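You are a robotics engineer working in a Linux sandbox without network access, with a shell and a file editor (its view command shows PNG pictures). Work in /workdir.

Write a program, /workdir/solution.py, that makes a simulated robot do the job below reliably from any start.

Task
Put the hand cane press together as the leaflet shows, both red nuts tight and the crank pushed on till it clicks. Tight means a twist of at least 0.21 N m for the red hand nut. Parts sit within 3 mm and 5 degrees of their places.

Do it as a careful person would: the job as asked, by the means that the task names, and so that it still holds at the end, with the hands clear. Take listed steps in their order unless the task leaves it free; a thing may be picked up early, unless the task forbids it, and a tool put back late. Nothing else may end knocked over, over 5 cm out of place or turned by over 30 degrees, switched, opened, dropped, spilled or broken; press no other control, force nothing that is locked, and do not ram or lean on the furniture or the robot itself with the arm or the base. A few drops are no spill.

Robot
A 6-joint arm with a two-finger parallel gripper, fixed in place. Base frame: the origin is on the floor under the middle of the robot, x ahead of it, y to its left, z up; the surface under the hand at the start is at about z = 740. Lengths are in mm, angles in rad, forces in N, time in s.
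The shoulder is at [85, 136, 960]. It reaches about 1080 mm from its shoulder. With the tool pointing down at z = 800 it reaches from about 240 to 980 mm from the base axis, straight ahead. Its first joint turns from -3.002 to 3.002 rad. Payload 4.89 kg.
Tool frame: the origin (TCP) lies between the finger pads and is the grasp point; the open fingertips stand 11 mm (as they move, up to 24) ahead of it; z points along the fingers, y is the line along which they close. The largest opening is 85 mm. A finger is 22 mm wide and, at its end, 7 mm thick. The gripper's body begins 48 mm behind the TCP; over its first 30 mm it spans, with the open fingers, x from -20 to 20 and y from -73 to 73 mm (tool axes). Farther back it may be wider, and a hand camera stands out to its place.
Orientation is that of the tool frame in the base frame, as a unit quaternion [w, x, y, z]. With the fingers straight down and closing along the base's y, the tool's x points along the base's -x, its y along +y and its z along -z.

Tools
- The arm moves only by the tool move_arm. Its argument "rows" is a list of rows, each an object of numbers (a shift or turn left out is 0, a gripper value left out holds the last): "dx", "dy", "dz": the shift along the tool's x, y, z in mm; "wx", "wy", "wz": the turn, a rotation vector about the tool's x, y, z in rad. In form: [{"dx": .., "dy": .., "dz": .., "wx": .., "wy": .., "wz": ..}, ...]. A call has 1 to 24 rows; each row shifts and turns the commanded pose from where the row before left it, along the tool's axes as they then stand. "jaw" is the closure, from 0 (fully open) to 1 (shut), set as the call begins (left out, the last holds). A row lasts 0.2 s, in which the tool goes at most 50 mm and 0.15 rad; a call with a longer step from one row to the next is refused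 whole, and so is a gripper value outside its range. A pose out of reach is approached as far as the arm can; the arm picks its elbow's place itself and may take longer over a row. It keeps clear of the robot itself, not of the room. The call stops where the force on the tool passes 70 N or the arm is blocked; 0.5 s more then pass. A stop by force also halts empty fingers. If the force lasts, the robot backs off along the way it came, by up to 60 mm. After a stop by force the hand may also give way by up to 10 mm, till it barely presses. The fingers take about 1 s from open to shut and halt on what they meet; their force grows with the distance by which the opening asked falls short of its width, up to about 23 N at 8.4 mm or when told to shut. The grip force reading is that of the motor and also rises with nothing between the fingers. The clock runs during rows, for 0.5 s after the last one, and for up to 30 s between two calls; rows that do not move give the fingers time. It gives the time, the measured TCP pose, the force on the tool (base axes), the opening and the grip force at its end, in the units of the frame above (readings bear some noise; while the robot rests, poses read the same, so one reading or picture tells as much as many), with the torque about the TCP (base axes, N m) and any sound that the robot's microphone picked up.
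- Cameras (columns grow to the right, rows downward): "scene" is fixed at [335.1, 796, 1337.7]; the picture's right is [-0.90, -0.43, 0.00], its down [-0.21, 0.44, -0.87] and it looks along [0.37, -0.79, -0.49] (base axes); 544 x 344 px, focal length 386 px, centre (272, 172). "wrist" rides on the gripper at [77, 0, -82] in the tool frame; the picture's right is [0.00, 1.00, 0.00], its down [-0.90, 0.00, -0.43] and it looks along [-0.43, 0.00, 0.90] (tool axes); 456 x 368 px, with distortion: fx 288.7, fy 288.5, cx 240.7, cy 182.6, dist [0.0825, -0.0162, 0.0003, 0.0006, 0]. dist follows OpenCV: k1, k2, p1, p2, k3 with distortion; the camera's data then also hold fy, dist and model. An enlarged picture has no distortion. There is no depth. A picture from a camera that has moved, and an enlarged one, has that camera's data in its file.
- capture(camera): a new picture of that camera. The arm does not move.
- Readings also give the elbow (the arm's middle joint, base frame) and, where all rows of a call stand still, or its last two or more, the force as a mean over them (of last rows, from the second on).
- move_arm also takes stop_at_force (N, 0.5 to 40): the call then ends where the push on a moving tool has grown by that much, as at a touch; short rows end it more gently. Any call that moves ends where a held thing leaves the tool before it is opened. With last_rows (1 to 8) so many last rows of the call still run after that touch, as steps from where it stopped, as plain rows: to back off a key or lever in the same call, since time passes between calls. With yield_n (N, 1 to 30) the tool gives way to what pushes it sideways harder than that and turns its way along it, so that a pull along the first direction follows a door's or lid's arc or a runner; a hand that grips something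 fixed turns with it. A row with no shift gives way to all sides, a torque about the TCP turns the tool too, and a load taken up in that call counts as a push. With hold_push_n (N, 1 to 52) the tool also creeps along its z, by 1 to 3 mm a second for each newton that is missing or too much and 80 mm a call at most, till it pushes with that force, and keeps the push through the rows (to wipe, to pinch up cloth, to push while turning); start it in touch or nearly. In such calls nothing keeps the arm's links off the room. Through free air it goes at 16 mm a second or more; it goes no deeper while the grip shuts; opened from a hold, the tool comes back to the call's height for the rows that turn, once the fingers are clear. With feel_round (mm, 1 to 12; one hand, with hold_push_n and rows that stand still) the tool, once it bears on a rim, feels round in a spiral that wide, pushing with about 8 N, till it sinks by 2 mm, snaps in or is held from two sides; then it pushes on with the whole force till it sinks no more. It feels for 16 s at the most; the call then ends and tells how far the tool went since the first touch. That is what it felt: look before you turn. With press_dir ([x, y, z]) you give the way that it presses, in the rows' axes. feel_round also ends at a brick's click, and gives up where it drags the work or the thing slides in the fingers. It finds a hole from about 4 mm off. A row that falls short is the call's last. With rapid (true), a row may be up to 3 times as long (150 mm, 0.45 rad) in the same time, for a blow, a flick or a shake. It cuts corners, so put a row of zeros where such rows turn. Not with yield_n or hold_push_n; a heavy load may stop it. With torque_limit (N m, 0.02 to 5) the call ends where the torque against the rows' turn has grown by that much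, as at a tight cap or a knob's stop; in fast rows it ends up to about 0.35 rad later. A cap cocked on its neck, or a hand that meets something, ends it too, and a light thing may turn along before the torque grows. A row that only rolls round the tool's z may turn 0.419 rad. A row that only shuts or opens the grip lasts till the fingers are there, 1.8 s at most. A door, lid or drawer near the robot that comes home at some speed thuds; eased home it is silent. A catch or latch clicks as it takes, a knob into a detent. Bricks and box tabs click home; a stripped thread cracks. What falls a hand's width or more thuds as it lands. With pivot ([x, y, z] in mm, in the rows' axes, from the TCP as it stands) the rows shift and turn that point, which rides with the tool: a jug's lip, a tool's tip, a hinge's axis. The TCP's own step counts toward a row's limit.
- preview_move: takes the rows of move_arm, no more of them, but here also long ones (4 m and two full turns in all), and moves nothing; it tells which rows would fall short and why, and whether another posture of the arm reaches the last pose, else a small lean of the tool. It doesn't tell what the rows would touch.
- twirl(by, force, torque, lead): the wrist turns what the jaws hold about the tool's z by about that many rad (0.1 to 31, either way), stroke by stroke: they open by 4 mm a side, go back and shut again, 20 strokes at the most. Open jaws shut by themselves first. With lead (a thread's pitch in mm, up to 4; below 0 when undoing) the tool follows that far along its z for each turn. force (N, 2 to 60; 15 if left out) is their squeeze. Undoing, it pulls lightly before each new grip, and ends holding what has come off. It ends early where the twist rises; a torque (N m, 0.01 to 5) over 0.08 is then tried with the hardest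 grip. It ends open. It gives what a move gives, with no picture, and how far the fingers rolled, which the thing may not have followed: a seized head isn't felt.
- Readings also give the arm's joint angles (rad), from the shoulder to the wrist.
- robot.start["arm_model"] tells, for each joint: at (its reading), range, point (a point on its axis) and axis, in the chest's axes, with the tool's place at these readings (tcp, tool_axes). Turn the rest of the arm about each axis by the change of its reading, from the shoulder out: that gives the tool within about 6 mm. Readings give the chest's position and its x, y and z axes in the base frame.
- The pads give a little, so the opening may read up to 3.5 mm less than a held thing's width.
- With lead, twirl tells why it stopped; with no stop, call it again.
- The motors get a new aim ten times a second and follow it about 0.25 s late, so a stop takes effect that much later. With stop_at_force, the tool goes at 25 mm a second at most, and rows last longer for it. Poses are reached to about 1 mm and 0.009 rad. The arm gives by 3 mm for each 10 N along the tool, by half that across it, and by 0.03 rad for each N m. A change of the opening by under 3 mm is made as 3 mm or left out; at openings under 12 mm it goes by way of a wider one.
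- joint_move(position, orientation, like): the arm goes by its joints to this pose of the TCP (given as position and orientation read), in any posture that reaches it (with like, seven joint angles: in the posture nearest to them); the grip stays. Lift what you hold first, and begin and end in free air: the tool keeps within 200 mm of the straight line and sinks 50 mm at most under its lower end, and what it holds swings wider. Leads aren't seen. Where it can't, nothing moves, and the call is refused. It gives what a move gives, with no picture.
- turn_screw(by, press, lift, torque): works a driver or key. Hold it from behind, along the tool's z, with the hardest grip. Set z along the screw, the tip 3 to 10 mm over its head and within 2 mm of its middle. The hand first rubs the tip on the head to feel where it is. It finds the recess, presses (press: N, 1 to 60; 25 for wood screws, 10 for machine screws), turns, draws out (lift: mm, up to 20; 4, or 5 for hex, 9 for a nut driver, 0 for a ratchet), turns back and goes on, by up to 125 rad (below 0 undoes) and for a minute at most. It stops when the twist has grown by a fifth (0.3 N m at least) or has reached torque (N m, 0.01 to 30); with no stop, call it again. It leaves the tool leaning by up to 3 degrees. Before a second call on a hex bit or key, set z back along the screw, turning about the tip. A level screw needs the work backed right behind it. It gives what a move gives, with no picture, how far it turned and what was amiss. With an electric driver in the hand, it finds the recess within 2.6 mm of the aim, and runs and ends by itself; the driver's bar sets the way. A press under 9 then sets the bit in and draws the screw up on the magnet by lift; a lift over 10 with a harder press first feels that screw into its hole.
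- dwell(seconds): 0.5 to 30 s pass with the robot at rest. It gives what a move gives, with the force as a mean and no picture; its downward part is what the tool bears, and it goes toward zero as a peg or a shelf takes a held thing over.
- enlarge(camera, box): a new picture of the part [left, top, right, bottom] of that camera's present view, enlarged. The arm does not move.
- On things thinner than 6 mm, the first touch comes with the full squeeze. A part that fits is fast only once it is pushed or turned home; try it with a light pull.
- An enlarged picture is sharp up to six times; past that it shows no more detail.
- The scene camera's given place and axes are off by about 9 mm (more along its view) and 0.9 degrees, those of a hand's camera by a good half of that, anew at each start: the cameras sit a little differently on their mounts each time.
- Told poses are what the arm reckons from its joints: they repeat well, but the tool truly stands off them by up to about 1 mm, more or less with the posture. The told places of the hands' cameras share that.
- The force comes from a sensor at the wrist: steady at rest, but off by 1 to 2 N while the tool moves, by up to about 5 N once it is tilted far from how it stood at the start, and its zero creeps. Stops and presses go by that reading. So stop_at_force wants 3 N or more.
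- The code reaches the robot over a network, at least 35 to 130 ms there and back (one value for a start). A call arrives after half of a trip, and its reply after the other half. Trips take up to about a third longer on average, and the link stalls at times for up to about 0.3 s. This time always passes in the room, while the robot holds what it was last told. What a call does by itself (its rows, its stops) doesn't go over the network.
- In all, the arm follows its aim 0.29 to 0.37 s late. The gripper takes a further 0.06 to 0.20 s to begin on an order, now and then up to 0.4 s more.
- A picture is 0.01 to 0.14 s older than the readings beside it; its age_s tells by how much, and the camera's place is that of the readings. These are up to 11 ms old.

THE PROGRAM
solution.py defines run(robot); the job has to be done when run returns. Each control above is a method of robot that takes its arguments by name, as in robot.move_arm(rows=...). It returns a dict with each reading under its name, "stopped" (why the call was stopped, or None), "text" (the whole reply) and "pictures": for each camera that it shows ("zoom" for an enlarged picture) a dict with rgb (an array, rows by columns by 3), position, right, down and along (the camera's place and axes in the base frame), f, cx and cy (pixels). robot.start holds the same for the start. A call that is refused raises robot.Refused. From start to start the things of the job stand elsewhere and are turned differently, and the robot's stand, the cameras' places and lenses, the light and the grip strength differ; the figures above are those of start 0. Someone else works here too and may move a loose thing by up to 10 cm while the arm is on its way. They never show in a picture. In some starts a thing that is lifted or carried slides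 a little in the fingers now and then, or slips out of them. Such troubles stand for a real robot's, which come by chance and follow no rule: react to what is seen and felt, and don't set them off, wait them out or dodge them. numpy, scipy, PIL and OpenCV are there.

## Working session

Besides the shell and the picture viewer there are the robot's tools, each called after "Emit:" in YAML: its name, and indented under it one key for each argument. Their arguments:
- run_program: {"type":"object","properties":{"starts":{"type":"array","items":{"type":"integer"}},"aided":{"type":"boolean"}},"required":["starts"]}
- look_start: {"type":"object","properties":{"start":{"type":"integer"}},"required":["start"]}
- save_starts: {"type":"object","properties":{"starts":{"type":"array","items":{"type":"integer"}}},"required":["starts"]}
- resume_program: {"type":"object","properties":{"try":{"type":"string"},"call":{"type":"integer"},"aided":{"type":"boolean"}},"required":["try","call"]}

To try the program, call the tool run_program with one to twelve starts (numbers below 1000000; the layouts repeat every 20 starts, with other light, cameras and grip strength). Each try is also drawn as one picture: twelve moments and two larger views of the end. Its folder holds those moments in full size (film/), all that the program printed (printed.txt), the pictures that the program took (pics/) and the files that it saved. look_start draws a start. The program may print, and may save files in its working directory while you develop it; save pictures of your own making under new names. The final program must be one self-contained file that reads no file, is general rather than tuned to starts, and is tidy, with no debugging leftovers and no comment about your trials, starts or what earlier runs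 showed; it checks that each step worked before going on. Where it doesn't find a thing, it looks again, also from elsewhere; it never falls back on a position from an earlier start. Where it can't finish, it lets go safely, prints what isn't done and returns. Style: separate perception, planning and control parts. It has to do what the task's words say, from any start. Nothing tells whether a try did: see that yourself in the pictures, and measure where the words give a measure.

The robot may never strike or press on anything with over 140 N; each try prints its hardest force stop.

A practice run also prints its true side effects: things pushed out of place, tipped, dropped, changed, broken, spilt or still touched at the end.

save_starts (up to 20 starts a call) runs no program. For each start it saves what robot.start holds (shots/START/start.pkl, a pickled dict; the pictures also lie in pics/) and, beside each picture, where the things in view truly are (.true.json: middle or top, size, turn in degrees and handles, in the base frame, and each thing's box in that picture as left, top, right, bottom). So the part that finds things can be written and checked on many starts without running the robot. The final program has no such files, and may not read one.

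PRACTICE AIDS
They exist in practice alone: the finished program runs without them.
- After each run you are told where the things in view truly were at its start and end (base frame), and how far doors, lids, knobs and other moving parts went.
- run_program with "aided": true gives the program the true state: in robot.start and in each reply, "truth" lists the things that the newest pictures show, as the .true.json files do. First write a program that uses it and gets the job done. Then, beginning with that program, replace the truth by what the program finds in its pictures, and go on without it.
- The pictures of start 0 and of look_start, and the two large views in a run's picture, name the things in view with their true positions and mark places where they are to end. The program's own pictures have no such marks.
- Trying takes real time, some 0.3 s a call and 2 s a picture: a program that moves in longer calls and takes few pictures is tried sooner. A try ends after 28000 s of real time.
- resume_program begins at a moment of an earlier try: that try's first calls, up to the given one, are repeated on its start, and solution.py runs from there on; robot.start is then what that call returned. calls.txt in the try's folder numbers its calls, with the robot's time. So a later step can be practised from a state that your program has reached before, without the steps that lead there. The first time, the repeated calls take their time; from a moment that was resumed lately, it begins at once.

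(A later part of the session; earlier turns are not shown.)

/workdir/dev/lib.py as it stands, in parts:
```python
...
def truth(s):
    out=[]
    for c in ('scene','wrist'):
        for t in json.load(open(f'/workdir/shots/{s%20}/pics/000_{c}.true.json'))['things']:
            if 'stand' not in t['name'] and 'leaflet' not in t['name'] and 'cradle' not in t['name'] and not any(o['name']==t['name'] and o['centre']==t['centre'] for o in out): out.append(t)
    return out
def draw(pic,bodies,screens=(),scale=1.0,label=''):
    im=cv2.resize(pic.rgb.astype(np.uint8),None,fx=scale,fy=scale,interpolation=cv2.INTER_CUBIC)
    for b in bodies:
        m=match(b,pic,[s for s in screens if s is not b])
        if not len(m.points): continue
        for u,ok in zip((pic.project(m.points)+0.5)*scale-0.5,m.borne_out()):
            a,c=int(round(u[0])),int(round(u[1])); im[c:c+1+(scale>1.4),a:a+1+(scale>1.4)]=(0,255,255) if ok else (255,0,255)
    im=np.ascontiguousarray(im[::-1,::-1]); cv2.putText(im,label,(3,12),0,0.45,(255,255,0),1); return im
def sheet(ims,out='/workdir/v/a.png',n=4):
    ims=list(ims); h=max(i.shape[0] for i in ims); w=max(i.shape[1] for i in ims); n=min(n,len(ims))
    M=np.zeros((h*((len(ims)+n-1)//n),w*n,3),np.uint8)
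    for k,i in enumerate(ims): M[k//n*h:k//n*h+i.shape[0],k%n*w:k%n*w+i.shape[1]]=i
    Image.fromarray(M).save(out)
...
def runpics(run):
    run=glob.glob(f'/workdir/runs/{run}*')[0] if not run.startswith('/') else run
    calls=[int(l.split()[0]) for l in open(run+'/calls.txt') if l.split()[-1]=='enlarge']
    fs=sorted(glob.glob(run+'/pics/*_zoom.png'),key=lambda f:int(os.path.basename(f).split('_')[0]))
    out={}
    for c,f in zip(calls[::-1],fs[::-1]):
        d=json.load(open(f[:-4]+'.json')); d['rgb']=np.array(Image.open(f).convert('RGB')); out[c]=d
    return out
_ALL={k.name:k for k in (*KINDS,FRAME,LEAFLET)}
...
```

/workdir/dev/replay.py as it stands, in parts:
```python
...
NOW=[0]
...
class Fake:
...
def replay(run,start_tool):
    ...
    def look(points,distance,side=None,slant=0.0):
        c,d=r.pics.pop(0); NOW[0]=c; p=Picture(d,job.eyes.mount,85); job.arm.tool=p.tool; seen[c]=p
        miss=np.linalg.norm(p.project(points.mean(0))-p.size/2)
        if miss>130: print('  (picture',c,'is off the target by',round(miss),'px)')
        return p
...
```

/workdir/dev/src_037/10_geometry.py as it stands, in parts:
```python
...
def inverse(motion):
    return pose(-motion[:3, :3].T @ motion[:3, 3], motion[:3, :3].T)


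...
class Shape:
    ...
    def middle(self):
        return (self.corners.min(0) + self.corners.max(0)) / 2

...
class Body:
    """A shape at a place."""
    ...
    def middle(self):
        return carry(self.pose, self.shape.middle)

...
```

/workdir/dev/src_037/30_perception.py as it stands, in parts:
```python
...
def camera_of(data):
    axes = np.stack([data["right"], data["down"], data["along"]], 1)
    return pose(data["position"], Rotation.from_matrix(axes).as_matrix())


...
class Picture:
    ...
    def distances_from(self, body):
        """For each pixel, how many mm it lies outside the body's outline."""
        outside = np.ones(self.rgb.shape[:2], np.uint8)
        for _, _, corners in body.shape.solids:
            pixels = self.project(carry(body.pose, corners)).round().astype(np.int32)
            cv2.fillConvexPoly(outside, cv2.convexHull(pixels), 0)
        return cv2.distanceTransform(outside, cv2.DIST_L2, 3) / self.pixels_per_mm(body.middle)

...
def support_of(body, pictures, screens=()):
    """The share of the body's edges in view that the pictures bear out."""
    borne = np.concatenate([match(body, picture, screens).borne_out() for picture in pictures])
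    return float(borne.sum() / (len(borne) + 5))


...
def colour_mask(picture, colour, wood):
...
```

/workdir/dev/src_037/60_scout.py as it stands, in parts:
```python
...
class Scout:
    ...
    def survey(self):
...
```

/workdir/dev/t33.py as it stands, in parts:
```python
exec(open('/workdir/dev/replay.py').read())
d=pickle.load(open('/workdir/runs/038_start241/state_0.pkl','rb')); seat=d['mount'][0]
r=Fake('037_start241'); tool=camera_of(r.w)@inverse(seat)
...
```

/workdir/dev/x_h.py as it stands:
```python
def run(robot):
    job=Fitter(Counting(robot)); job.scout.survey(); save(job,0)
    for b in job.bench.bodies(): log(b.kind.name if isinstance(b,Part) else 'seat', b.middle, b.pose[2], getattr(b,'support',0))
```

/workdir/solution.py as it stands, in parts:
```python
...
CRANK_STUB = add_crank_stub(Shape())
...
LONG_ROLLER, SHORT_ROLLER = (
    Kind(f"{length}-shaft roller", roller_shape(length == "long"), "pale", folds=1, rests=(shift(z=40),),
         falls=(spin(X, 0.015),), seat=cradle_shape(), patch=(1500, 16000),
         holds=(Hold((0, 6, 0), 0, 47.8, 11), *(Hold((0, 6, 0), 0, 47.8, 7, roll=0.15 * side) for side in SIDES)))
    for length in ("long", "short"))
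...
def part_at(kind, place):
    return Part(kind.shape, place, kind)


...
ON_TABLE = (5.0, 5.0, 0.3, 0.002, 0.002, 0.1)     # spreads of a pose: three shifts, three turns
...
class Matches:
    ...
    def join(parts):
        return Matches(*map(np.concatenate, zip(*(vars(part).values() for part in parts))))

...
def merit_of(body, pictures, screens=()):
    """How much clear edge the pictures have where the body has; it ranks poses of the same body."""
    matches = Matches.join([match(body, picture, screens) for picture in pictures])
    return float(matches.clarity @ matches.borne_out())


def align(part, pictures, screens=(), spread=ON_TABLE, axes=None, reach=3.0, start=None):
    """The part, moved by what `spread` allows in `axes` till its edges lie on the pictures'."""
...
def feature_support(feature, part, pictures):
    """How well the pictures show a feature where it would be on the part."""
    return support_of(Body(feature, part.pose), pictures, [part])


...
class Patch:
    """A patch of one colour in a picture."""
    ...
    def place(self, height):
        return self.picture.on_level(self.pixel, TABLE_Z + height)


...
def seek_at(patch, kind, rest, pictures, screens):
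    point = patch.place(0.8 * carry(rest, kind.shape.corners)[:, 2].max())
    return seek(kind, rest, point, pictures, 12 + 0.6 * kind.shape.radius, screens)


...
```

```bash
cd /workdir; grep -n -B1 -A22 'def roller_shape' src/20_parts.py; grep -n -A6 'CRANK_STUB' src/20_parts.py; nproc; free -g | head -2; cat > dev/t34.py <<'E'
exec(open('/workdir/dev/replay.py').read())
import io, contextlib
from multiprocessing import Pool
seat=pickle.load(open('/workdir/runs/038_start241/state_0.pkl','rb'))['mount'][0]
def one(run):
    global recognise
    r=Fake(run); tool=camera_of(r.w)@inverse(seat); job,seen=replay(run,tool); out=[]; s=int(run.split('start')[1])
    T=[t for t in truth(s) if 'roller' in t['name']]
    old=recognise
    def rec(patch,kinds,pictures,wood,screens):
        fits=old(patch,kinds,pictures,wood,screens)
        out.append(dict(call=NOW[0],patch=(patch.picture,patch.colour,patch.pixel,patch.area,patch.on_wood),kinds=[k.name for k in kinds],pics=pictures,wood=wood,
            screens=[(b.kind.name,b.pose) for b in screens],fits=[(f.kind.name,f.pose,f.support) for f in fits]))
        return fits
    recognise=rec; buf=io.StringIO()
    try:
        with contextlib.redirect_stdout(buf): job.scout.survey()
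    except Exception as e: buf.write('EXC '+repr(e))
    recognise=old
    for o in out:
        for p in (*o['pics'],o['patch'][0]):
            for k in ('soft','slopes','chroma'): p.__dict__.pop(k,None)
            p._flows={}; p.rgb=p.rgb.astype(np.uint8)
    pickle.dump(out,open(f'/workdir/dev/leads/{run}.pkl','wb')); open(f'/workdir/dev/leads/{run}.txt','w').write(buf.getvalue())
    return run,len(out),buf.getvalue().count('off the target'),'EXC' in buf.getvalue()
os.makedirs('/workdir/dev/leads',exist_ok=True)
runs=[os.path.basename(p) for pre in ('021','030','031','037') for p in sorted(glob.glob(f'/workdir/runs/{pre}_*'))]
cv2.setNumThreads(1)
with Pool(os.cpu_count()) as P:
    for r in P.imap(one,runs): print(r,flush=True)
E
OMP_NUM_THREADS=1 OPENBLAS_NUM_THREADS=1 timeout 570 python3 dev/t34.py | tr '\n' ' '
```

```text
86-
87:def roller_shape(long_shaft):
88-    shape = Shape().rod((0, 0), 1, both(49), 23.9, (3, 3))
89-    shape.rod((0, 0), 1, (49, 76.5), 7, rims=(False, True)).rod((0, 0), 1, (76.5, 87.5), 25.8)
90-    if long_shaft:
91-        return add_crank_stub(shape.rod((0, 0), 1, (-76.4, -49), 7, rims=(False, False)))
92-    return shape.rod((0, 0), 1, (-72.8, -49), 7, rims=(True, False))
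93-
94-
95-def bearing_shape(height, notches):
96-    shape = Shape()
97-    for end in SIDES:
98-        shape.box((end * 7.8, end * 14.45), both(11.5), (0, height))
99-        for side in SIDES:
100-            shape.box((end * 14.45, end * 19.95), (side * 8.6, side * 11.5), (0, height))
101-    shape.box(both(7.8), both(11.5), (7.5, height - 7.5 * (notches - 1)), edges=notches == 1)
102-    for side in SIDES:
103-        shape.ring((0, side * 11.5, -0.3), 1, 7.8, both(1.2))
104-        if notches == 2:
105-            shape.ring((0, side * 11.5, height + 0.3), 1, 7.8, (np.pi - 1.2, np.pi + 1.2))
106-    return shape
107-
108-
109-def guard_shape():
172:CRANK_STUB = add_crank_stub(Shape())
173-FULL_OPENING = 85.0
174-PAD_LENGTH = 37.0
175-
176-
177-def tip_reach(opening):
178-    """How far the fingertips stand ahead of the TCP; they swing on links 57 mm long."""
2
               total        used        free      shared  buff/cache   available
Mem:               3           0           3           0           0           3multiprocessing.pool.RemoteTraceback: 
"""
Traceback (most recent call last):
  File "/workdir/dev/t34.py", line 7, in one
    r=Fake(run); tool=camera_of(r.w)@inverse(seat); job,seen=replay(run,tool); out=[]; s=int(run.split('start')[1])
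  File "<string>", line 16, in __init__
  File "<string>", line 11, in _ld
FileNotFoundError: [Errno 2] No such file or directory: '/workdir/runs/021_start118/pics/000_wrist.json'
"""

The above exception was the direct cause of the following exception:

Traceback (most recent call last):
  File "/workdir/dev/t34.py", line 30, in <module>
    for r in P.imap(one,runs): print(r,flush=True)
             ~~~~~~^^^^^^^^^^
FileNotFoundError: [Errno 2] No such file or directory: '/workdir/runs/021_start118/pics/000_wrist.json'
```

```bash
cd /workdir; for d in runs/02[0-9]_* runs/03*; do echo -n "$(basename $d):$(ls $d/pics 2>/dev/null | wc -l) "; done; df -h /workdir | tail -1; sed -n 76,86p src/20_parts.py; pgrep -a python
```

```text
020_start112:0 020_start113:0 020_start116:0 020_start117:0 020_start126:0 020_start131:0 021_start118:0 021_start119:0 021_start121:0 021_start122:0 021_start123:0 021_start127:0 021_start128:0 021_start134:0 021_start135:0 021_start140:0 021_start146:0 021_start151:0 022_start127:0 023_start127:0 024_start0:0 025_start100:0 025_start102:0 025_start104:0 025_start109:0 025_start113:0 025_start116:0 026_start100:0 026_start101:0 026_start103:0 026_start105:0 026_start106:0 026_start110:0 026_start112:0 026_start117:0 027_start103:0 028_start103:16 029_start102:244 029_start104:424 029_start109:588 029_start113:262 030_start200:276 030_start201:244 030_start202:250 030_start203:254 030_start204:246 030_start205:254 030_start206:250 030_start207:252 030_start208:254 030_start209:272 030_start210:268 030_start211:260 031_start212:252 031_start213:242 031_start214:244 031_start215:262 031_start216:22 031_start217:244 031_start218:624 031_start219:258 031_start220:280 031_start221:270 031_start222:242 031_start223:262 032_start205:172 033_start205:82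 034_start205:74 035_start200:56 036_start216:242 036_start218:244 037_start230:264 037_start231:250 037_start232:244 037_start233:244 037_start234:260 037_start235:256 037_start236:810 037_start237:284 037_start238:244 037_start239:244 037_start240:244 037_start241:164 038_start241:76 /dev/vda        252G  3.7G   78G   5% /
    for side in SIDES:
        shape.box((side * 50.5, side * 53.5), both(15), (14.8, 35.8))
        shape.box(both(50), (side * 34.3, side * 37.3), (0, 13.2), edges=False)
    return shape


def add_crank_stub(shape):
    shape.rod((0, 0), 1, (COLLAR_Y, -76.4), 10.5, (1.5, 1.5))
    return shape.rod((0, 0), 1, (SHAFT_END_Y, COLLAR_Y), 6, (1.6, 0), (True, False))
```

```bash
cd /workdir; sed -i "s/('021','030','031','037')/('029','030','031','036','037')/" dev/t34.py; OMP_NUM_THREADS=1 OPENBLAS_NUM_THREADS=1 timeout 1500 python3 dev/t34.py | tr '\n' ' '
```

```text
Still running in the background as job /tmp/bash_jobs.1000/8c82f90ac643 (pid 6511).
```

View /workdir/runs/037_start236/film.png

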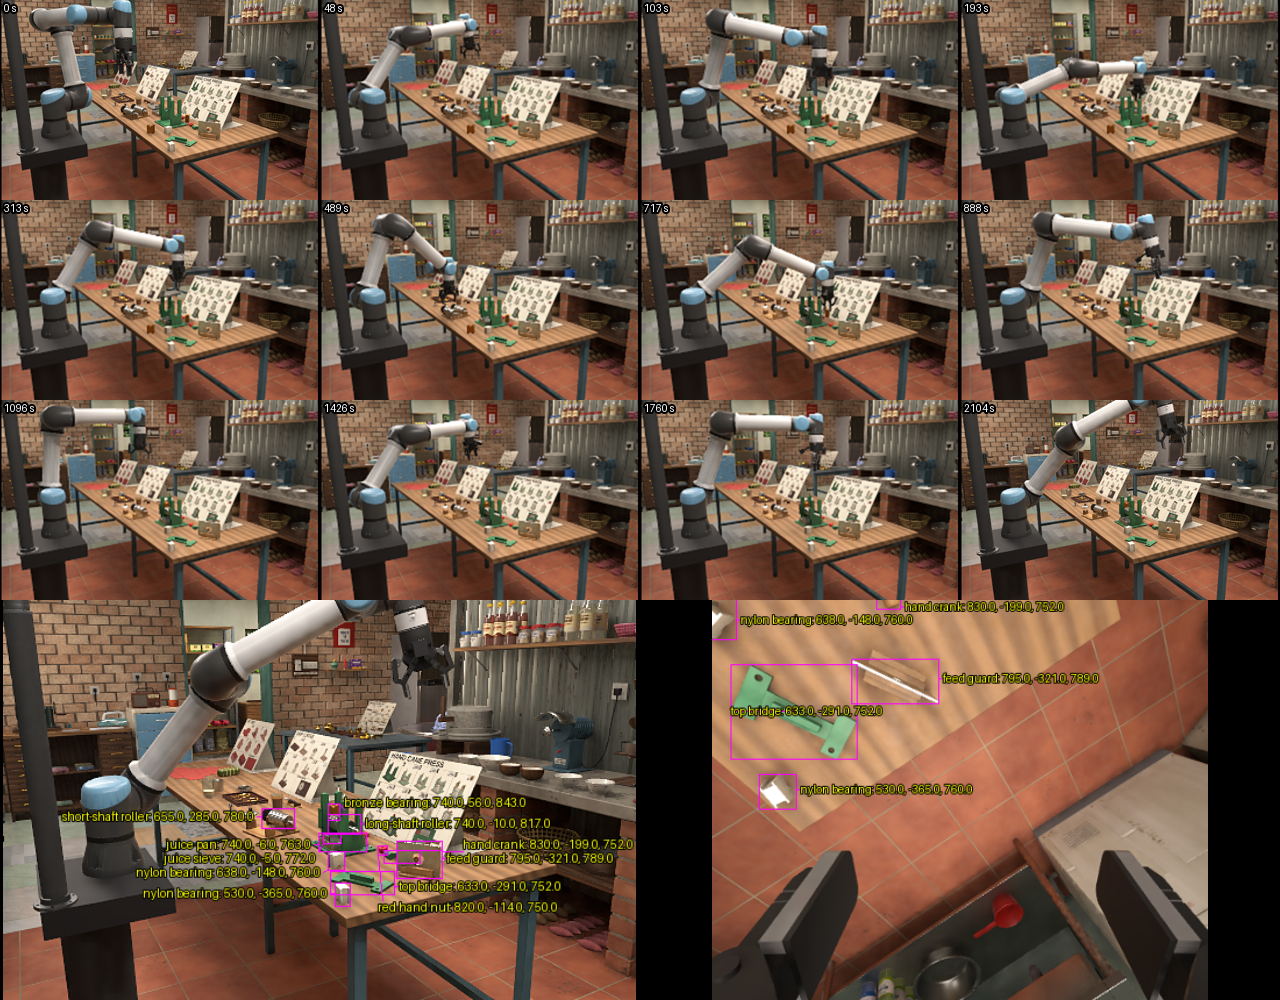

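```bash
cd /workdir; cat > dev/t35.py <<'E'
exec(open('/workdir/dev/lib.py').read())
seat=pickle.load(open('/workdir/runs/038_start241/state_0.pkl','rb'))['mount'][0]
P=runpics('037_start236'); T={int(l.split()[0]):l.split()[1] for l in open('/workdir/runs/037_start236/calls.txt')}
for c in sorted(P):
    if 105<c<420:
        t=camera_of(P[c])@inverse(seat); print(c,T[c],t[:3,3].round(),t[:3,2].round(2),round(P[c]['f']))
E
python3 dev/t35.py | awk '{printf "%s | ", $0; if (NR%2==0) print ""}' | tr -s ' ' | cut -c1-160
```

```text
106 162.2 [ 791. 219. 1045.] [-0. -0. -1.] 474 | 111 174.8 [860. 218. 834.] [-0. 0. -1.] 491 | 
114 178.9 [ 776. 198. 1090.] [ 0.24 0.06 -0.97] 413 | 117 182.0 [ 867. 209. 1033.] [ 0. -0.01 -1. ] 515 | 
120 185.5 [ 869. 213. 1046.] [ 0. -0.01 -1. ] 474 | 125 194.7 [936. 221. 836.] [-0. -0. -1.] 488 | 
131 204.6 [937. 222. 809.] [ 0.01 -0. -1. ] 358 | 135 212.5 [802. -7. 970.] [-0.01 -0.01 -1. ] 320 | 
138 222.3 [801. -7. 800.] [-0. -0.01 -1. ] 318 | 147 241.2 [801. -6. 949.] [ 0. -0.01 -1. ] 698 | 
151 249.4 [632. -5. 890.] [ 0.78 0. -0.62] 634 | 155 256.9 [ 771. 353. 1041.] [ 0.22 0.11 -0.97] 473 | 
159 264.3 [833. 442. 851.] [ 0. 0. -1.] 521 | 165 274.2 [834. 441. 825.] [-0. 0.01 -1. ] 461 | 
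169 283.0 [792. -5. 991.] [ 0. 0. -1.] 385 | 172 292.2 [793. -7. 838.] [-0.01 0. -1. ] 388 | 
191 337.5 [ 772. 357. 1042.] [ 0.22 0.12 -0.97] 494 | 195 344.4 [833. 440. 850.] [ 0. 0. -1.] 521 | 
205 363.9 [ 753. 399. 1089.] [ 0.22 0.12 -0.97] 412 | 208 366.8 [ 773. 355. 1026.] [ 0.22 0.12 -0.97] 543 | 
211 369.1 [ 771. 353. 1042.] [ 0.23 0.11 -0.97] 475 | 215 376.5 [833. 442. 851.] [-0. 0. -1.] 523 | 
221 386.5 [834. 443. 825.] [ 0.01 -0. -1. ] 461 | 225 397.3 [791. -6. 989.] [-0.01 -0.01 -1. ] 388 | 
228 406.4 [793. -5. 838.] [-0.01 0. -1. ] 388 | 235 422.2 [792. -6. 968.] [-0.01 -0.01 -1. ] 823 | 
239 430.5 [632. -5. 899.] [ 0.78 0. -0.62] 692 | 242 435.1 [ 583. 258. 1071.] [ 0. -0. -1.] 532 | 
245 439.9 [573. 269. 850.] [ 0. 0. -1.] 327 | 251 450.9 [573. 268. 825.] [ 0. -0. -1.] 301 | 
258 461.2 [ 572. 273. 1100.] [ 0. 0. -1.] 453 | 261 463.8 [ 572. 256. 1033.] [-0. -0.01 -1. ] 471 | 
265 472.2 [572. 263. 937.] [ 0.01 0.25 -0.97] 301 | 269 479.3 [564. 276. 937.] [ 0.21 -0.12 -0.97] 313 | 
272 485.4 [ 582. 253. 1071.] [ 0.01 -0. -1. ] 474 | 275 489.4 [573. 268. 850.] [-0. -0.01 -1. ] 328 | 
281 500.4 [573. 268. 825.] [ 0. 0. -1.] 301 | 285 508.5 [741. 2. 955.] [ 0. 0.01 -1. ] 301 | 
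287 514.0 [741. 1. 854.] [ 0. 0.01 -1. ] 301 | 296 532.4 [740. 1. 933.] [ 0. 0. -1.] 379 | 
299 537.9 [706. -11. 982.] [ 0.39 0. -0.92] 456 | 302 542.0 [ 563. -94. 1058.] [ 0.01 0. -1. ] 532 | 
305 545.8 [554. -94. 858.] [-0. 0.01 -1. ] 871 | 311 556.6 [555. -94. 832.] [-0. -0. -1.] 588 | 
318 567.2 [ 553. -90. 1101.] [ 0. -0. -1.] 413 | 322 574.4 [ 558. -95. 1100.] [-0.01 0. -1. ] 413 | 
326 584.1 [ 559. -88. 1100.] [ 0.01 -0. -1. ] 414 | 329 588.4 [ 882. -12. 1051.] [-0. -0. -1.] 530 | 
332 591.6 [ 812. 116. 1052.] [ 0. -0.01 -1. ] 532 | 335 595.7 [ 670. 117. 1053.] [ 0. 0. -1.] 530 | 
338 599.8 [ 600. -5. 1053.] [-0.01 0. -1. ] 597 | 341 603.8 [ 669. -127. 1052.] [ 0. 0. -1.] 532 | 
344 607.9 [ 810. -128. 1052.] [ 0. 0. -1.] 530 | 347 612.3 [ 599. -419. 1151.] [-0. -0.01 -1. ] 577 | 
350 616.2 [ 605. -148. 1152.] [-0.01 0.01 -1. ] 502 | 353 620.0 [ 605. 121. 1150.] [ 0. 0. -1.] 503 | 
356 623.8 [ 603. 391. 1149.] [-0. 0. -1.] 500 | 359 627.5 [ 798. 348. 1139.] [ 0.22 0.11 -0.97] 500 | 
362 631.3 [ 789. 106. 1139.] [ 0.24 0.04 -0.97] 498 | 365 635.0 [ 789. -133. 1141.] [ 0.24 -0.05 -0.97] 488 | 
368 638.9 [ 796. -375. 1140.] [ 0.22 -0.11 -0.97] 488 | 372 649.0 [ 605. -403. 1151.] [ 0. -0.01 -1. ] 500 | 
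375 652.8 [ 604. -133. 1151.] [-0. -0. -1.] 503 | 378 656.7 [ 605. 137. 1151.] [-0. -0. -1.] 503 | 
381 660.5 [ 605. 407. 1150.] [-0. -0. -1.] 503 | 384 664.0 [ 798. 364. 1140.] [ 0.22 0.1 -0.97] 488 | 
387 667.8 [ 790. 123. 1139.] [ 0.24 0.03 -0.97] 488 | 390 671.5 [ 788. -117. 1139.] [ 0.24 -0.04 -0.97] 491 | 
393 675.3 [ 797. -359. 1140.] [ 0.23 -0.12 -0.97] 504 | 396 679.7 [ 741. 32. 1108.] [-0. -0.01 -1. ] 590 | 
399 683.5 [ 716. 101. 1083.] [ 0.2 -0.34 -0.92] 603 | 402 688.2 [ 766. 100. 1084.] [-0.2 -0.35 -0.92] 611 | 
405 698.4 [ 848. -34. 1058.] [ 0. -0. -1.] 474 | 409 706.2 [852. -26. 860.] [-0.01 -0. -1. ] 900 | 
415 716.8 [853. -25. 833.] [ 0. 0. -1.] 598 | 419 725.0 [741. 58. 990.] [-0. -0.01 -1. ] 448 | 
```

```bash
cd /workdir; cat /tmp/bash_jobs.1000/8c82f90ac643/stdout /tmp/bash_jobs.1000/8c82f90ac643/stderr; cat /tmp/bash_jobs.1000/8c82f90ac643/rc; ls dev/leads | wc -l; free -m | head -2; md5sum solution.py dev/solution_037.py
```

```text
('029_start102', 15, 0, False) ('029_start104', 16, 0, False) ('029_start109', 14, 0, False) ('029_start113', 15, 0, False) ('030_start200', 15, 0, False) ('030_start201', 15, 0, False) ('030_start202', 14, 0, False) ('030_start203', 15, 0, False) ('030_start204', 15, 0, False) ('030_start205', 15, 0, False) ('030_start206', 14, 0, False) ('030_start207', 56, 73, False) ('030_start208', 15, 0, False) ('030_start209', 16, 0, False) ('030_start210', 16, 0, False) ('030_start211', 14, 0, False) ('031_start212', 14, 0, False) ('031_start213', 14, 0, False) ('031_start214', 15, 0, False) ('031_start215', 15, 0, False) ('031_start216', 0, 4, True) ('031_start217', 15, 0, False) ('031_start218', 15, 0, False) ('031_start219', 15, 0, False) ('031_start220', 15, 0, False) ('031_start221', 19, 0, False) ('031_start222', 14, 0,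 False) ('031_start223', 15, 0, False) ('036_start216', 14, 0, False) ('036_start218', 15, 0, False) ('037_start230', 18, 0, False) 0
82
               total        used        free      shared  buff/cache   available
Mem:            3984         258        3812          13          76        3726
7f0875f45f981d3b72dc5a59fc247dbf  solution.py
8e5060c91b82548af102d1ef16ba02a0  dev/solution_037.py
```

```bash
cd /workdir; cp dev/solution_037.py solution.py; cat > dev/t36.py <<'E'
exec(open('/workdir/dev/lib.py').read())
def leads(run):
    out=pickle.load(open(f'/workdir/dev/leads/{run}.pkl','rb'))
    for o in out:
        for p in (*o['pics'],o['patch'][0]): p.rgb=p.rgb.astype(np.float32)
        o['patch']=Patch(o['patch'][0],*o['patch'][1:]); o['screens']=[part_at(_ALL[n],p) for n,p in o['screens']]
    return out
def runs(): return [os.path.basename(f)[:-4] for f in sorted(glob.glob('/workdir/dev/leads/*.pkl'))]
if __name__=='__main__' and sys.argv[0].endswith('t36.py'):
  rows=[]
  for run in runs():
    s=int(run.split('start')[1]); T=[t for t in truth(s) if 'shaft roller' in t['name']]; line=run[4:]+' '
    for o in leads(run)[:12]:
        for t in T:
            if np.hypot(*(o['patch'].place(50)[:2]-t['centre'][:2]))<35 and 'long-shaft roller' in o['kinds'] and o['pics']:
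                v=[]
                for k in (LONG_ROLLER,SHORT_ROLLER):
                    f=align(seek_at(o['patch'],k,k.rests[0],o['pics'],o['screens']),[*o['pics'],o['patch'].picture],o['screens'],(5.0,5.0,1.0,*ON_TABLE[3:]),reach=2.0)
                    v+=[f.support,feature_support(CRANK_STUB,f,o['pics']),merit_of(f,o['pics'],o['screens'])]; rows.append((run,o['call'],t['name'],k.name,f.pose))
                line+=f" | {t['name'][:1].upper()}: "+' '.join(f'{x:.2f}' if x<2 else f'{x:.0f}' for x in v)
    print(line,flush=True)
  pickle.dump(rows,open('/workdir/dev/roller_fits.pkl','wb'))
E
OMP_NUM_THREADS=1 timeout 560 python3 dev/t36.py
```

```text
start102  | L: 0.55 0.34 123 0.58 0.33 104 | S: 0.48 0.02 91 0.61 0.01 93
start104  | L: 0.61 0.46 143 0.65 0.42 121 | S: 0.49 0.04 99 0.61 0.05 102
start109  | L: 0.62 0.47 147 0.67 0.45 125 | S: 0.52 0.14 108 0.63 0.13 101
start113  | L: 0.61 0.37 138 0.65 0.35 118 | S: 0.49 0.02 105 0.63 0.02 109
start200  | L: 0.68 0.56 169 0.69 0.52 140 | S: 0.54 0.01 118 0.69 0.02 123
start201  | L: 0.63 0.47 153 0.67 0.45 129 | S: 0.51 0.07 105 0.66 0.10 109
start202  | L: 0.58 0.45 140 0.61 0.44 118 | S: 0.48 0.04 98 0.60 0.04 102
start203  | L: 0.60 0.39 153 0.63 0.37 134 | S: 0.54 0.04 124 0.67 0.06 125
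start204  | S: 0.60 0.07 117 0.68 0.07 119 | L: 0.71 0.58 177 0.72 0.56 142
start205  | S: 0.57 0.14 136 0.69 0.16 135 | L: 0.63 0.46 156 0.62 0.24 116
start206  | L: 0.63 0.41 149 0.68 0.38 130 | S: 0.51 0.13 114 0.55 0.16 112
start207  | L: 0.54 0.00 124 0.56 0.00 122 | S: 0.07 0.00 0.00 0.04 0.00 0.00
start208  | S: 0.56 0.02 109 0.68 0.03 111 | L: 0.56 0.40 153 0.64 0.37 134
start209  | L: 0.59 0.45 134 0.63 0.44 114 | S: 0.49 0.14 106 0.60 0.15 98
start210  | L: 0.60 0.40 145 0.64 0.38 126 | S: 0.58 0.05 113 0.67 0.06 112
start211  | S: 0.50 0.43 140 0.65 0.03 141 | L: 0.52 0.42 135 0.56 0.37 110
start212  | L: 0.64 0.48 155 0.67 0.45 129 | S: 0.49 0.01 104 0.64 0.01 107
start213  | L: 0.65 0.48 150 0.67 0.49 124 | S: 0.54 0.05 121 0.68 0.04 123
start214  | L: 0.65 0.44 146 0.70 0.41 126 | S: 0.56 0.06 122 0.69 0.05 121
start215  | L: 0.65 0.53 160 0.71 0.53 133 | S: 0.26 0.10 43 0.64 0.03 115
start216 
start217  | L: 0.59 0.36 151 0.61 0.38 135 | S: 0.63 0.30 161 0.66 0.01 132
start218  | L: 0.62 0.37 161 0.67 0.35 139 | S: 0.53 0.07 130 0.64 0.08 129
start219  | L: 0.65 0.45 170 0.70 0.44 144 | S: 0.53 0.03 124 0.67 0.05 127
start220  | L: 0.65 0.47 162 0.68 0.44 138 | S: 0.51 0.06 110 0.64 0.08 111
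start221  | L: 0.52 0.07 128 0.62 0.38 106 | S: 0.46 0.05 91 0.58 0.07 92
start222  | L: 0.50 0.38 122 0.53 0.37 103 | S: 0.48 0.03 112 0.59 0.03 114
start223  | L: 0.62 0.45 166 0.65 0.42 143 | S: 0.62 0.41 123 0.66 0.06 120
start216  | S: 0.48 0.00 101 0.60 0.00 103 | L: 0.55 0.43 131 0.56 0.40 108
start218  | L: 0.58 0.32 148 0.36 0.08 79 | S: 0.53 0.11 131 0.65 0.11 131
start230  | L: 0.54 0.37 120 0.34 0.03 60 | S: 0.49 0.01 88 0.58 0.02 91
start232  | L: 0.64 0.46 154 0.68 0.43 130 | S: 0.54 0.09 121 0.67 0.09 118
start233  | L: 0.62 0.48 154 0.65 0.48 128 | S: 0.53 0.06 118 0.65 0.06 118
start234  | S: 0.53 0.05 124 0.67 0.06 128 | L: 0.59 0.42 147 0.63 0.40 127
start235  | L: 0.61 0.48 150 0.66 0.47 124 | S: 0.20 0.04 31 0.66 0.05 111
start236  | L: 0.62 0.52 160 0.66 0.48 133 | S: 0.54 0.01 118 0.68 0.02 121
start237  | L: 0.57 0.36 145 0.61 0.35 126 | S: 0.51 0.06 119 0.63 0.06 119
start238  | L: 0.58 0.46 132 0.61 0.43 116 | S: 0.53 0.12 128 0.65 0.11 126
start239  | L: 0.64 0.48 168 0.69 0.45 142 | S: 0.53 0.00 125 0.67 0.01 127
start240  | S: 0.25 0.05 47 0.54 0.00 80 | L: 0.58 0.38 133 0.63 0.35 116
start241  | L: 0.57 0.34 122 0.61 0.30 102 | S: 0.45 0.07 90 0.58 0.06 96
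```

View /workdir/runs/037_start236/film.png

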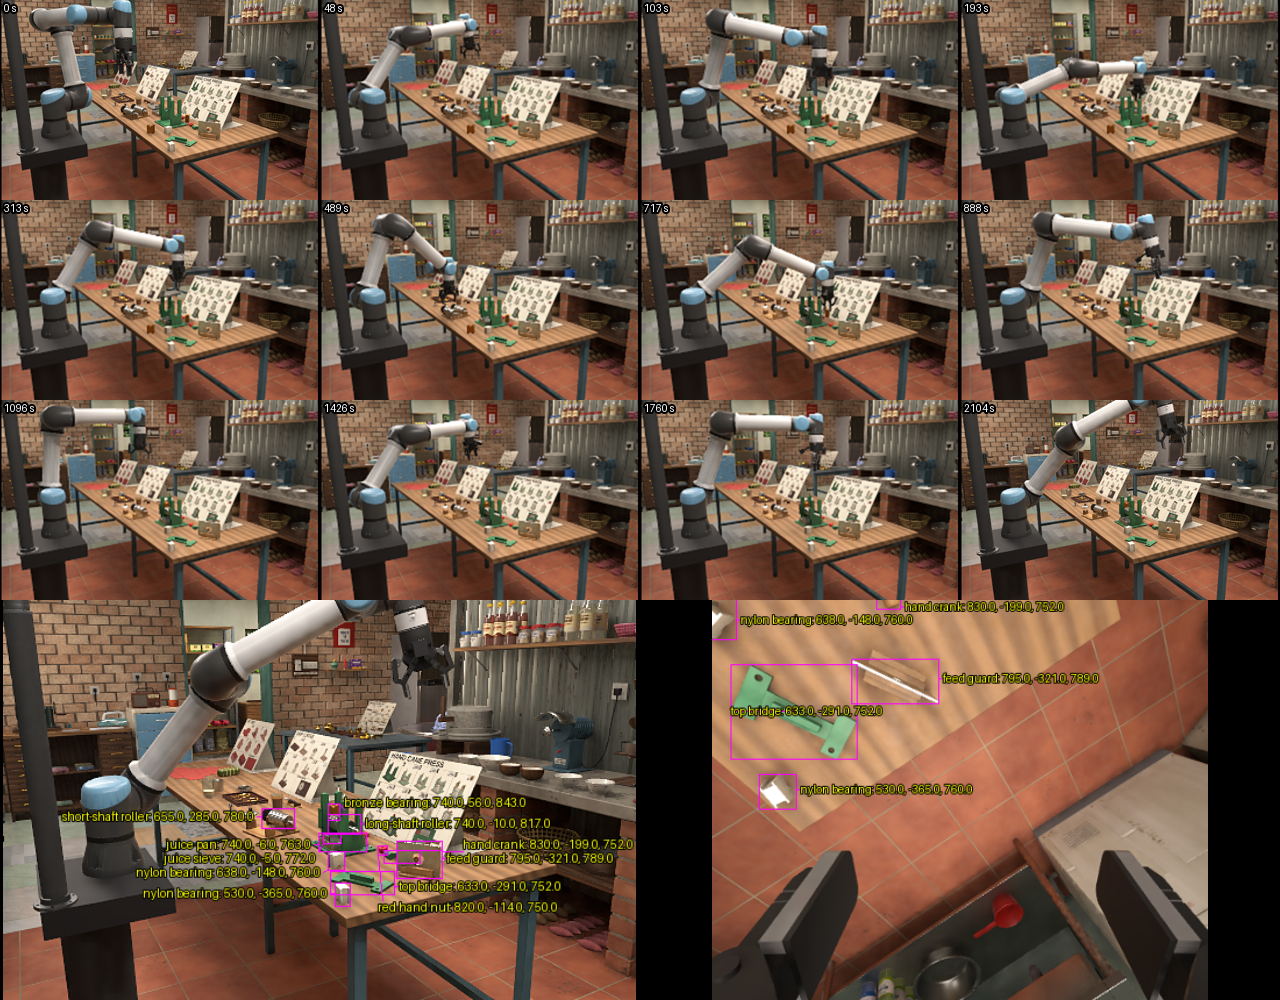

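```bash
cd /workdir; cat > dev/t37.py <<'E'
exec(open('/workdir/dev/t36.py').read())
rows=pickle.load(open('/workdir/dev/roller_fits.pkl','rb')); ims=[]
for run,tn,kn in [('030_start211','short','long'),('031_start217','short','long'),('031_start223','short','long'),('031_start221','long','long'),('030_start205','long','short'),('037_start241','long','long'),('036_start218','long','short'),('029_start102','long','long')]:
    r=[r for r in rows if r[0]==run and r[2].startswith(tn) and r[3].startswith(kn)][0]
    o=[o for o in leads(run) if o['call']==r[1]][0]
    ims.append(draw(o['pics'][0],[part_at(_ALL[r[3]],r[4])],o['screens'],1.0,f'{run} true {tn} fit {kn}'))
sheet(ims,n=4)
E
python3 dev/t37.py; grep -n -E 'COLLAR_Y|SHAFT_END_Y' src/20_parts.py | head -3
```

```text
23:COLLAR_Y = -81.0
24:SHAFT_END_Y = -99.0
83:    shape.rod((0, 0), 1, (COLLAR_Y, -76.4), 10.5, (1.5, 1.5))
```

View /workdir/v/a.png

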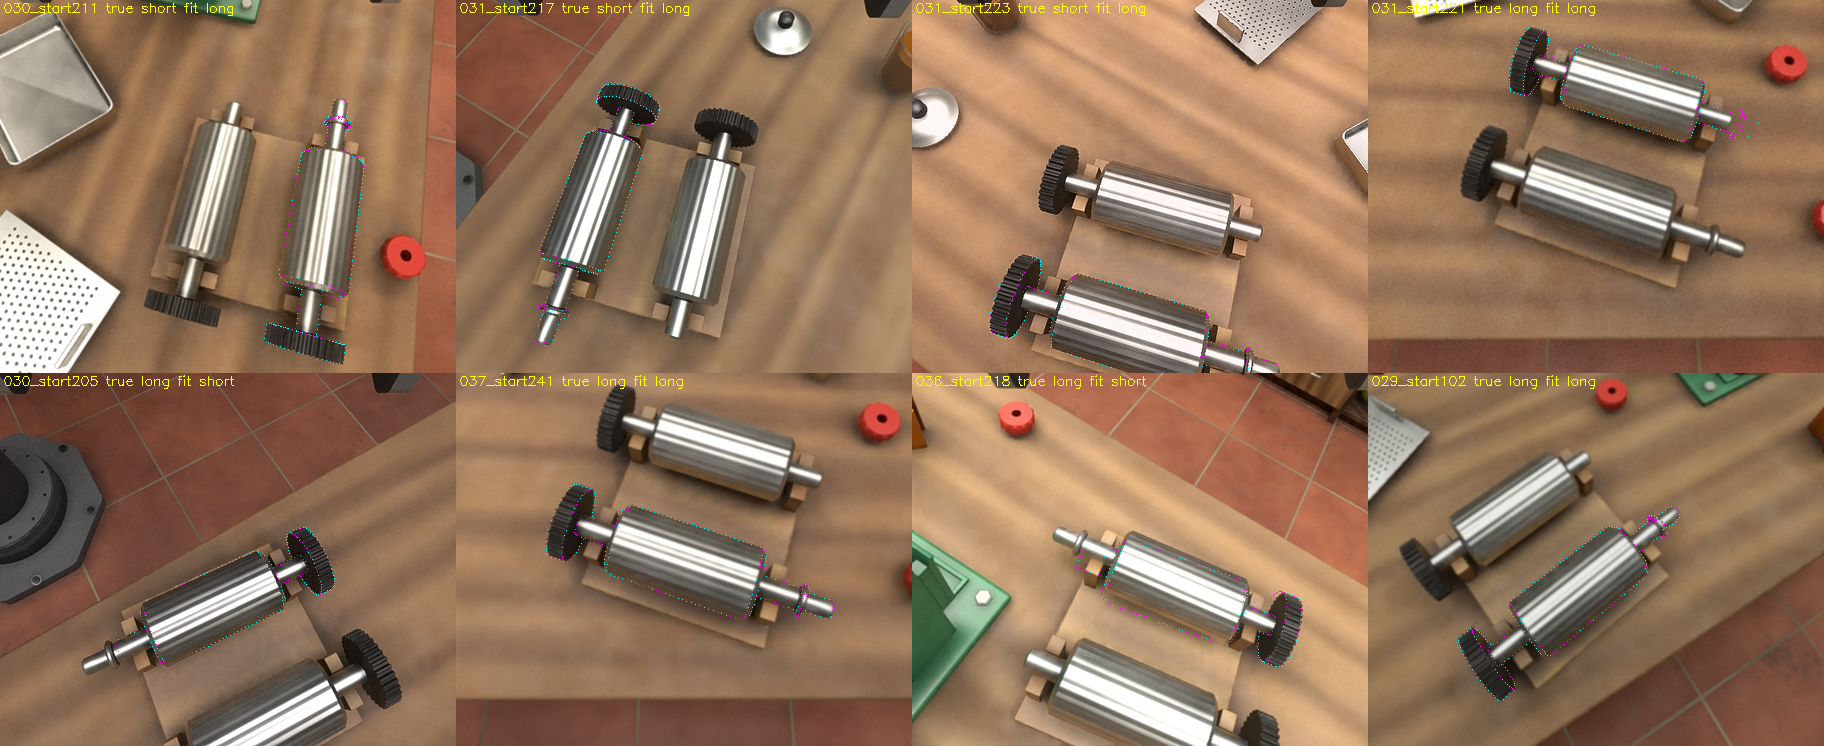

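```bash
cd /workdir; cat > dev/t38.py <<'E'
exec(open('/workdir/dev/t36.py').read())
rows=pickle.load(open('/workdir/dev/roller_fits.pkl','rb')); res={'long':[],'short':[]}
for run in runs():
    L={o['call']:o for o in leads(run)}; s=int(run.split('start')[1]); T=[t for t in truth(s) if 'shaft roller' in t['name']]
    for r in rows:
        if r[0]!=run or '207' in run: continue
        o=L[r[1]]; f=part_at(_ALL[r[3]],r[4]); p=o['pics'][0]
        t=min(T,key=lambda t:np.hypot(*(f.middle[:2]-t['centre'][:2])))
        if np.hypot(*(f.middle[:2]-t['centre'][:2]))>12 or support_of(f,o['pics'],o['screens'])<0.4: continue
        inside=p.distances_from(Body(CRANK_STUB,f.pose))==0
        m=[colour_mask(p,c,o['wood'])[inside].sum()/(inside.sum()+1) for c in ('wood','pale')]
        res[t['name'].split('-')[0]].append((feature_support(CRANK_STUB,f,o['pics']),*m,inside.sum(),s))
for k,v in res.items():
    v=np.array(v); print(k,len(v)); 
    for j,n in enumerate(('edge','wood','pale')): o=np.argsort(v[:,j]); print(' ',n,v[o[:6],j],v[o[:6],4],v[o[-6:],j],v[o[-6:],4])
E
OMP_NUM_THREADS=1 timeout 560 python3 dev/t38.py
```

```text
long 45
  edge [0.3  0.3  0.32 0.34 0.34 0.35] [217. 241. 218. 241. 102. 237.] [0.48 0.48 0.52 0.53 0.56 0.58] [235. 233. 236. 215. 200. 204.]
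  wood [0.85 0.86 0.87 0.88 0.88 0.89] [109. 238. 218. 230. 232. 209.] [1. 1. 1. 1. 1. 1.] [234. 217. 239. 241. 201. 241.]
  pale [0.47 0.48 0.48 0.49 0.49 0.49] [238. 218. 203. 235. 109. 235.] [0.56 0.57 0.57 0.57 0.57 0.61] [202. 240. 200. 201. 212. 223.]
short 41
  edge [0.   0.   0.   0.01 0.01 0.01] [239. 240. 216. 102. 217. 212.] [0.11 0.11 0.13 0.15 0.16 0.16] [218. 238. 109. 209. 205. 206.]
  wood [0.42 0.44 0.98 0.99 0.99 0.99] [209. 109. 238. 218. 218. 237.] [1. 1. 1. 1. 1. 1.] [212. 239. 239. 221. 201. 241.]
  pale [0. 0. 0. 0. 0. 0.] [203. 212. 206. 205. 219. 219.] [0.05 0.05 0.05 0.07 0.12 0.16] [215. 238. 237. 211. 109. 209.]
```

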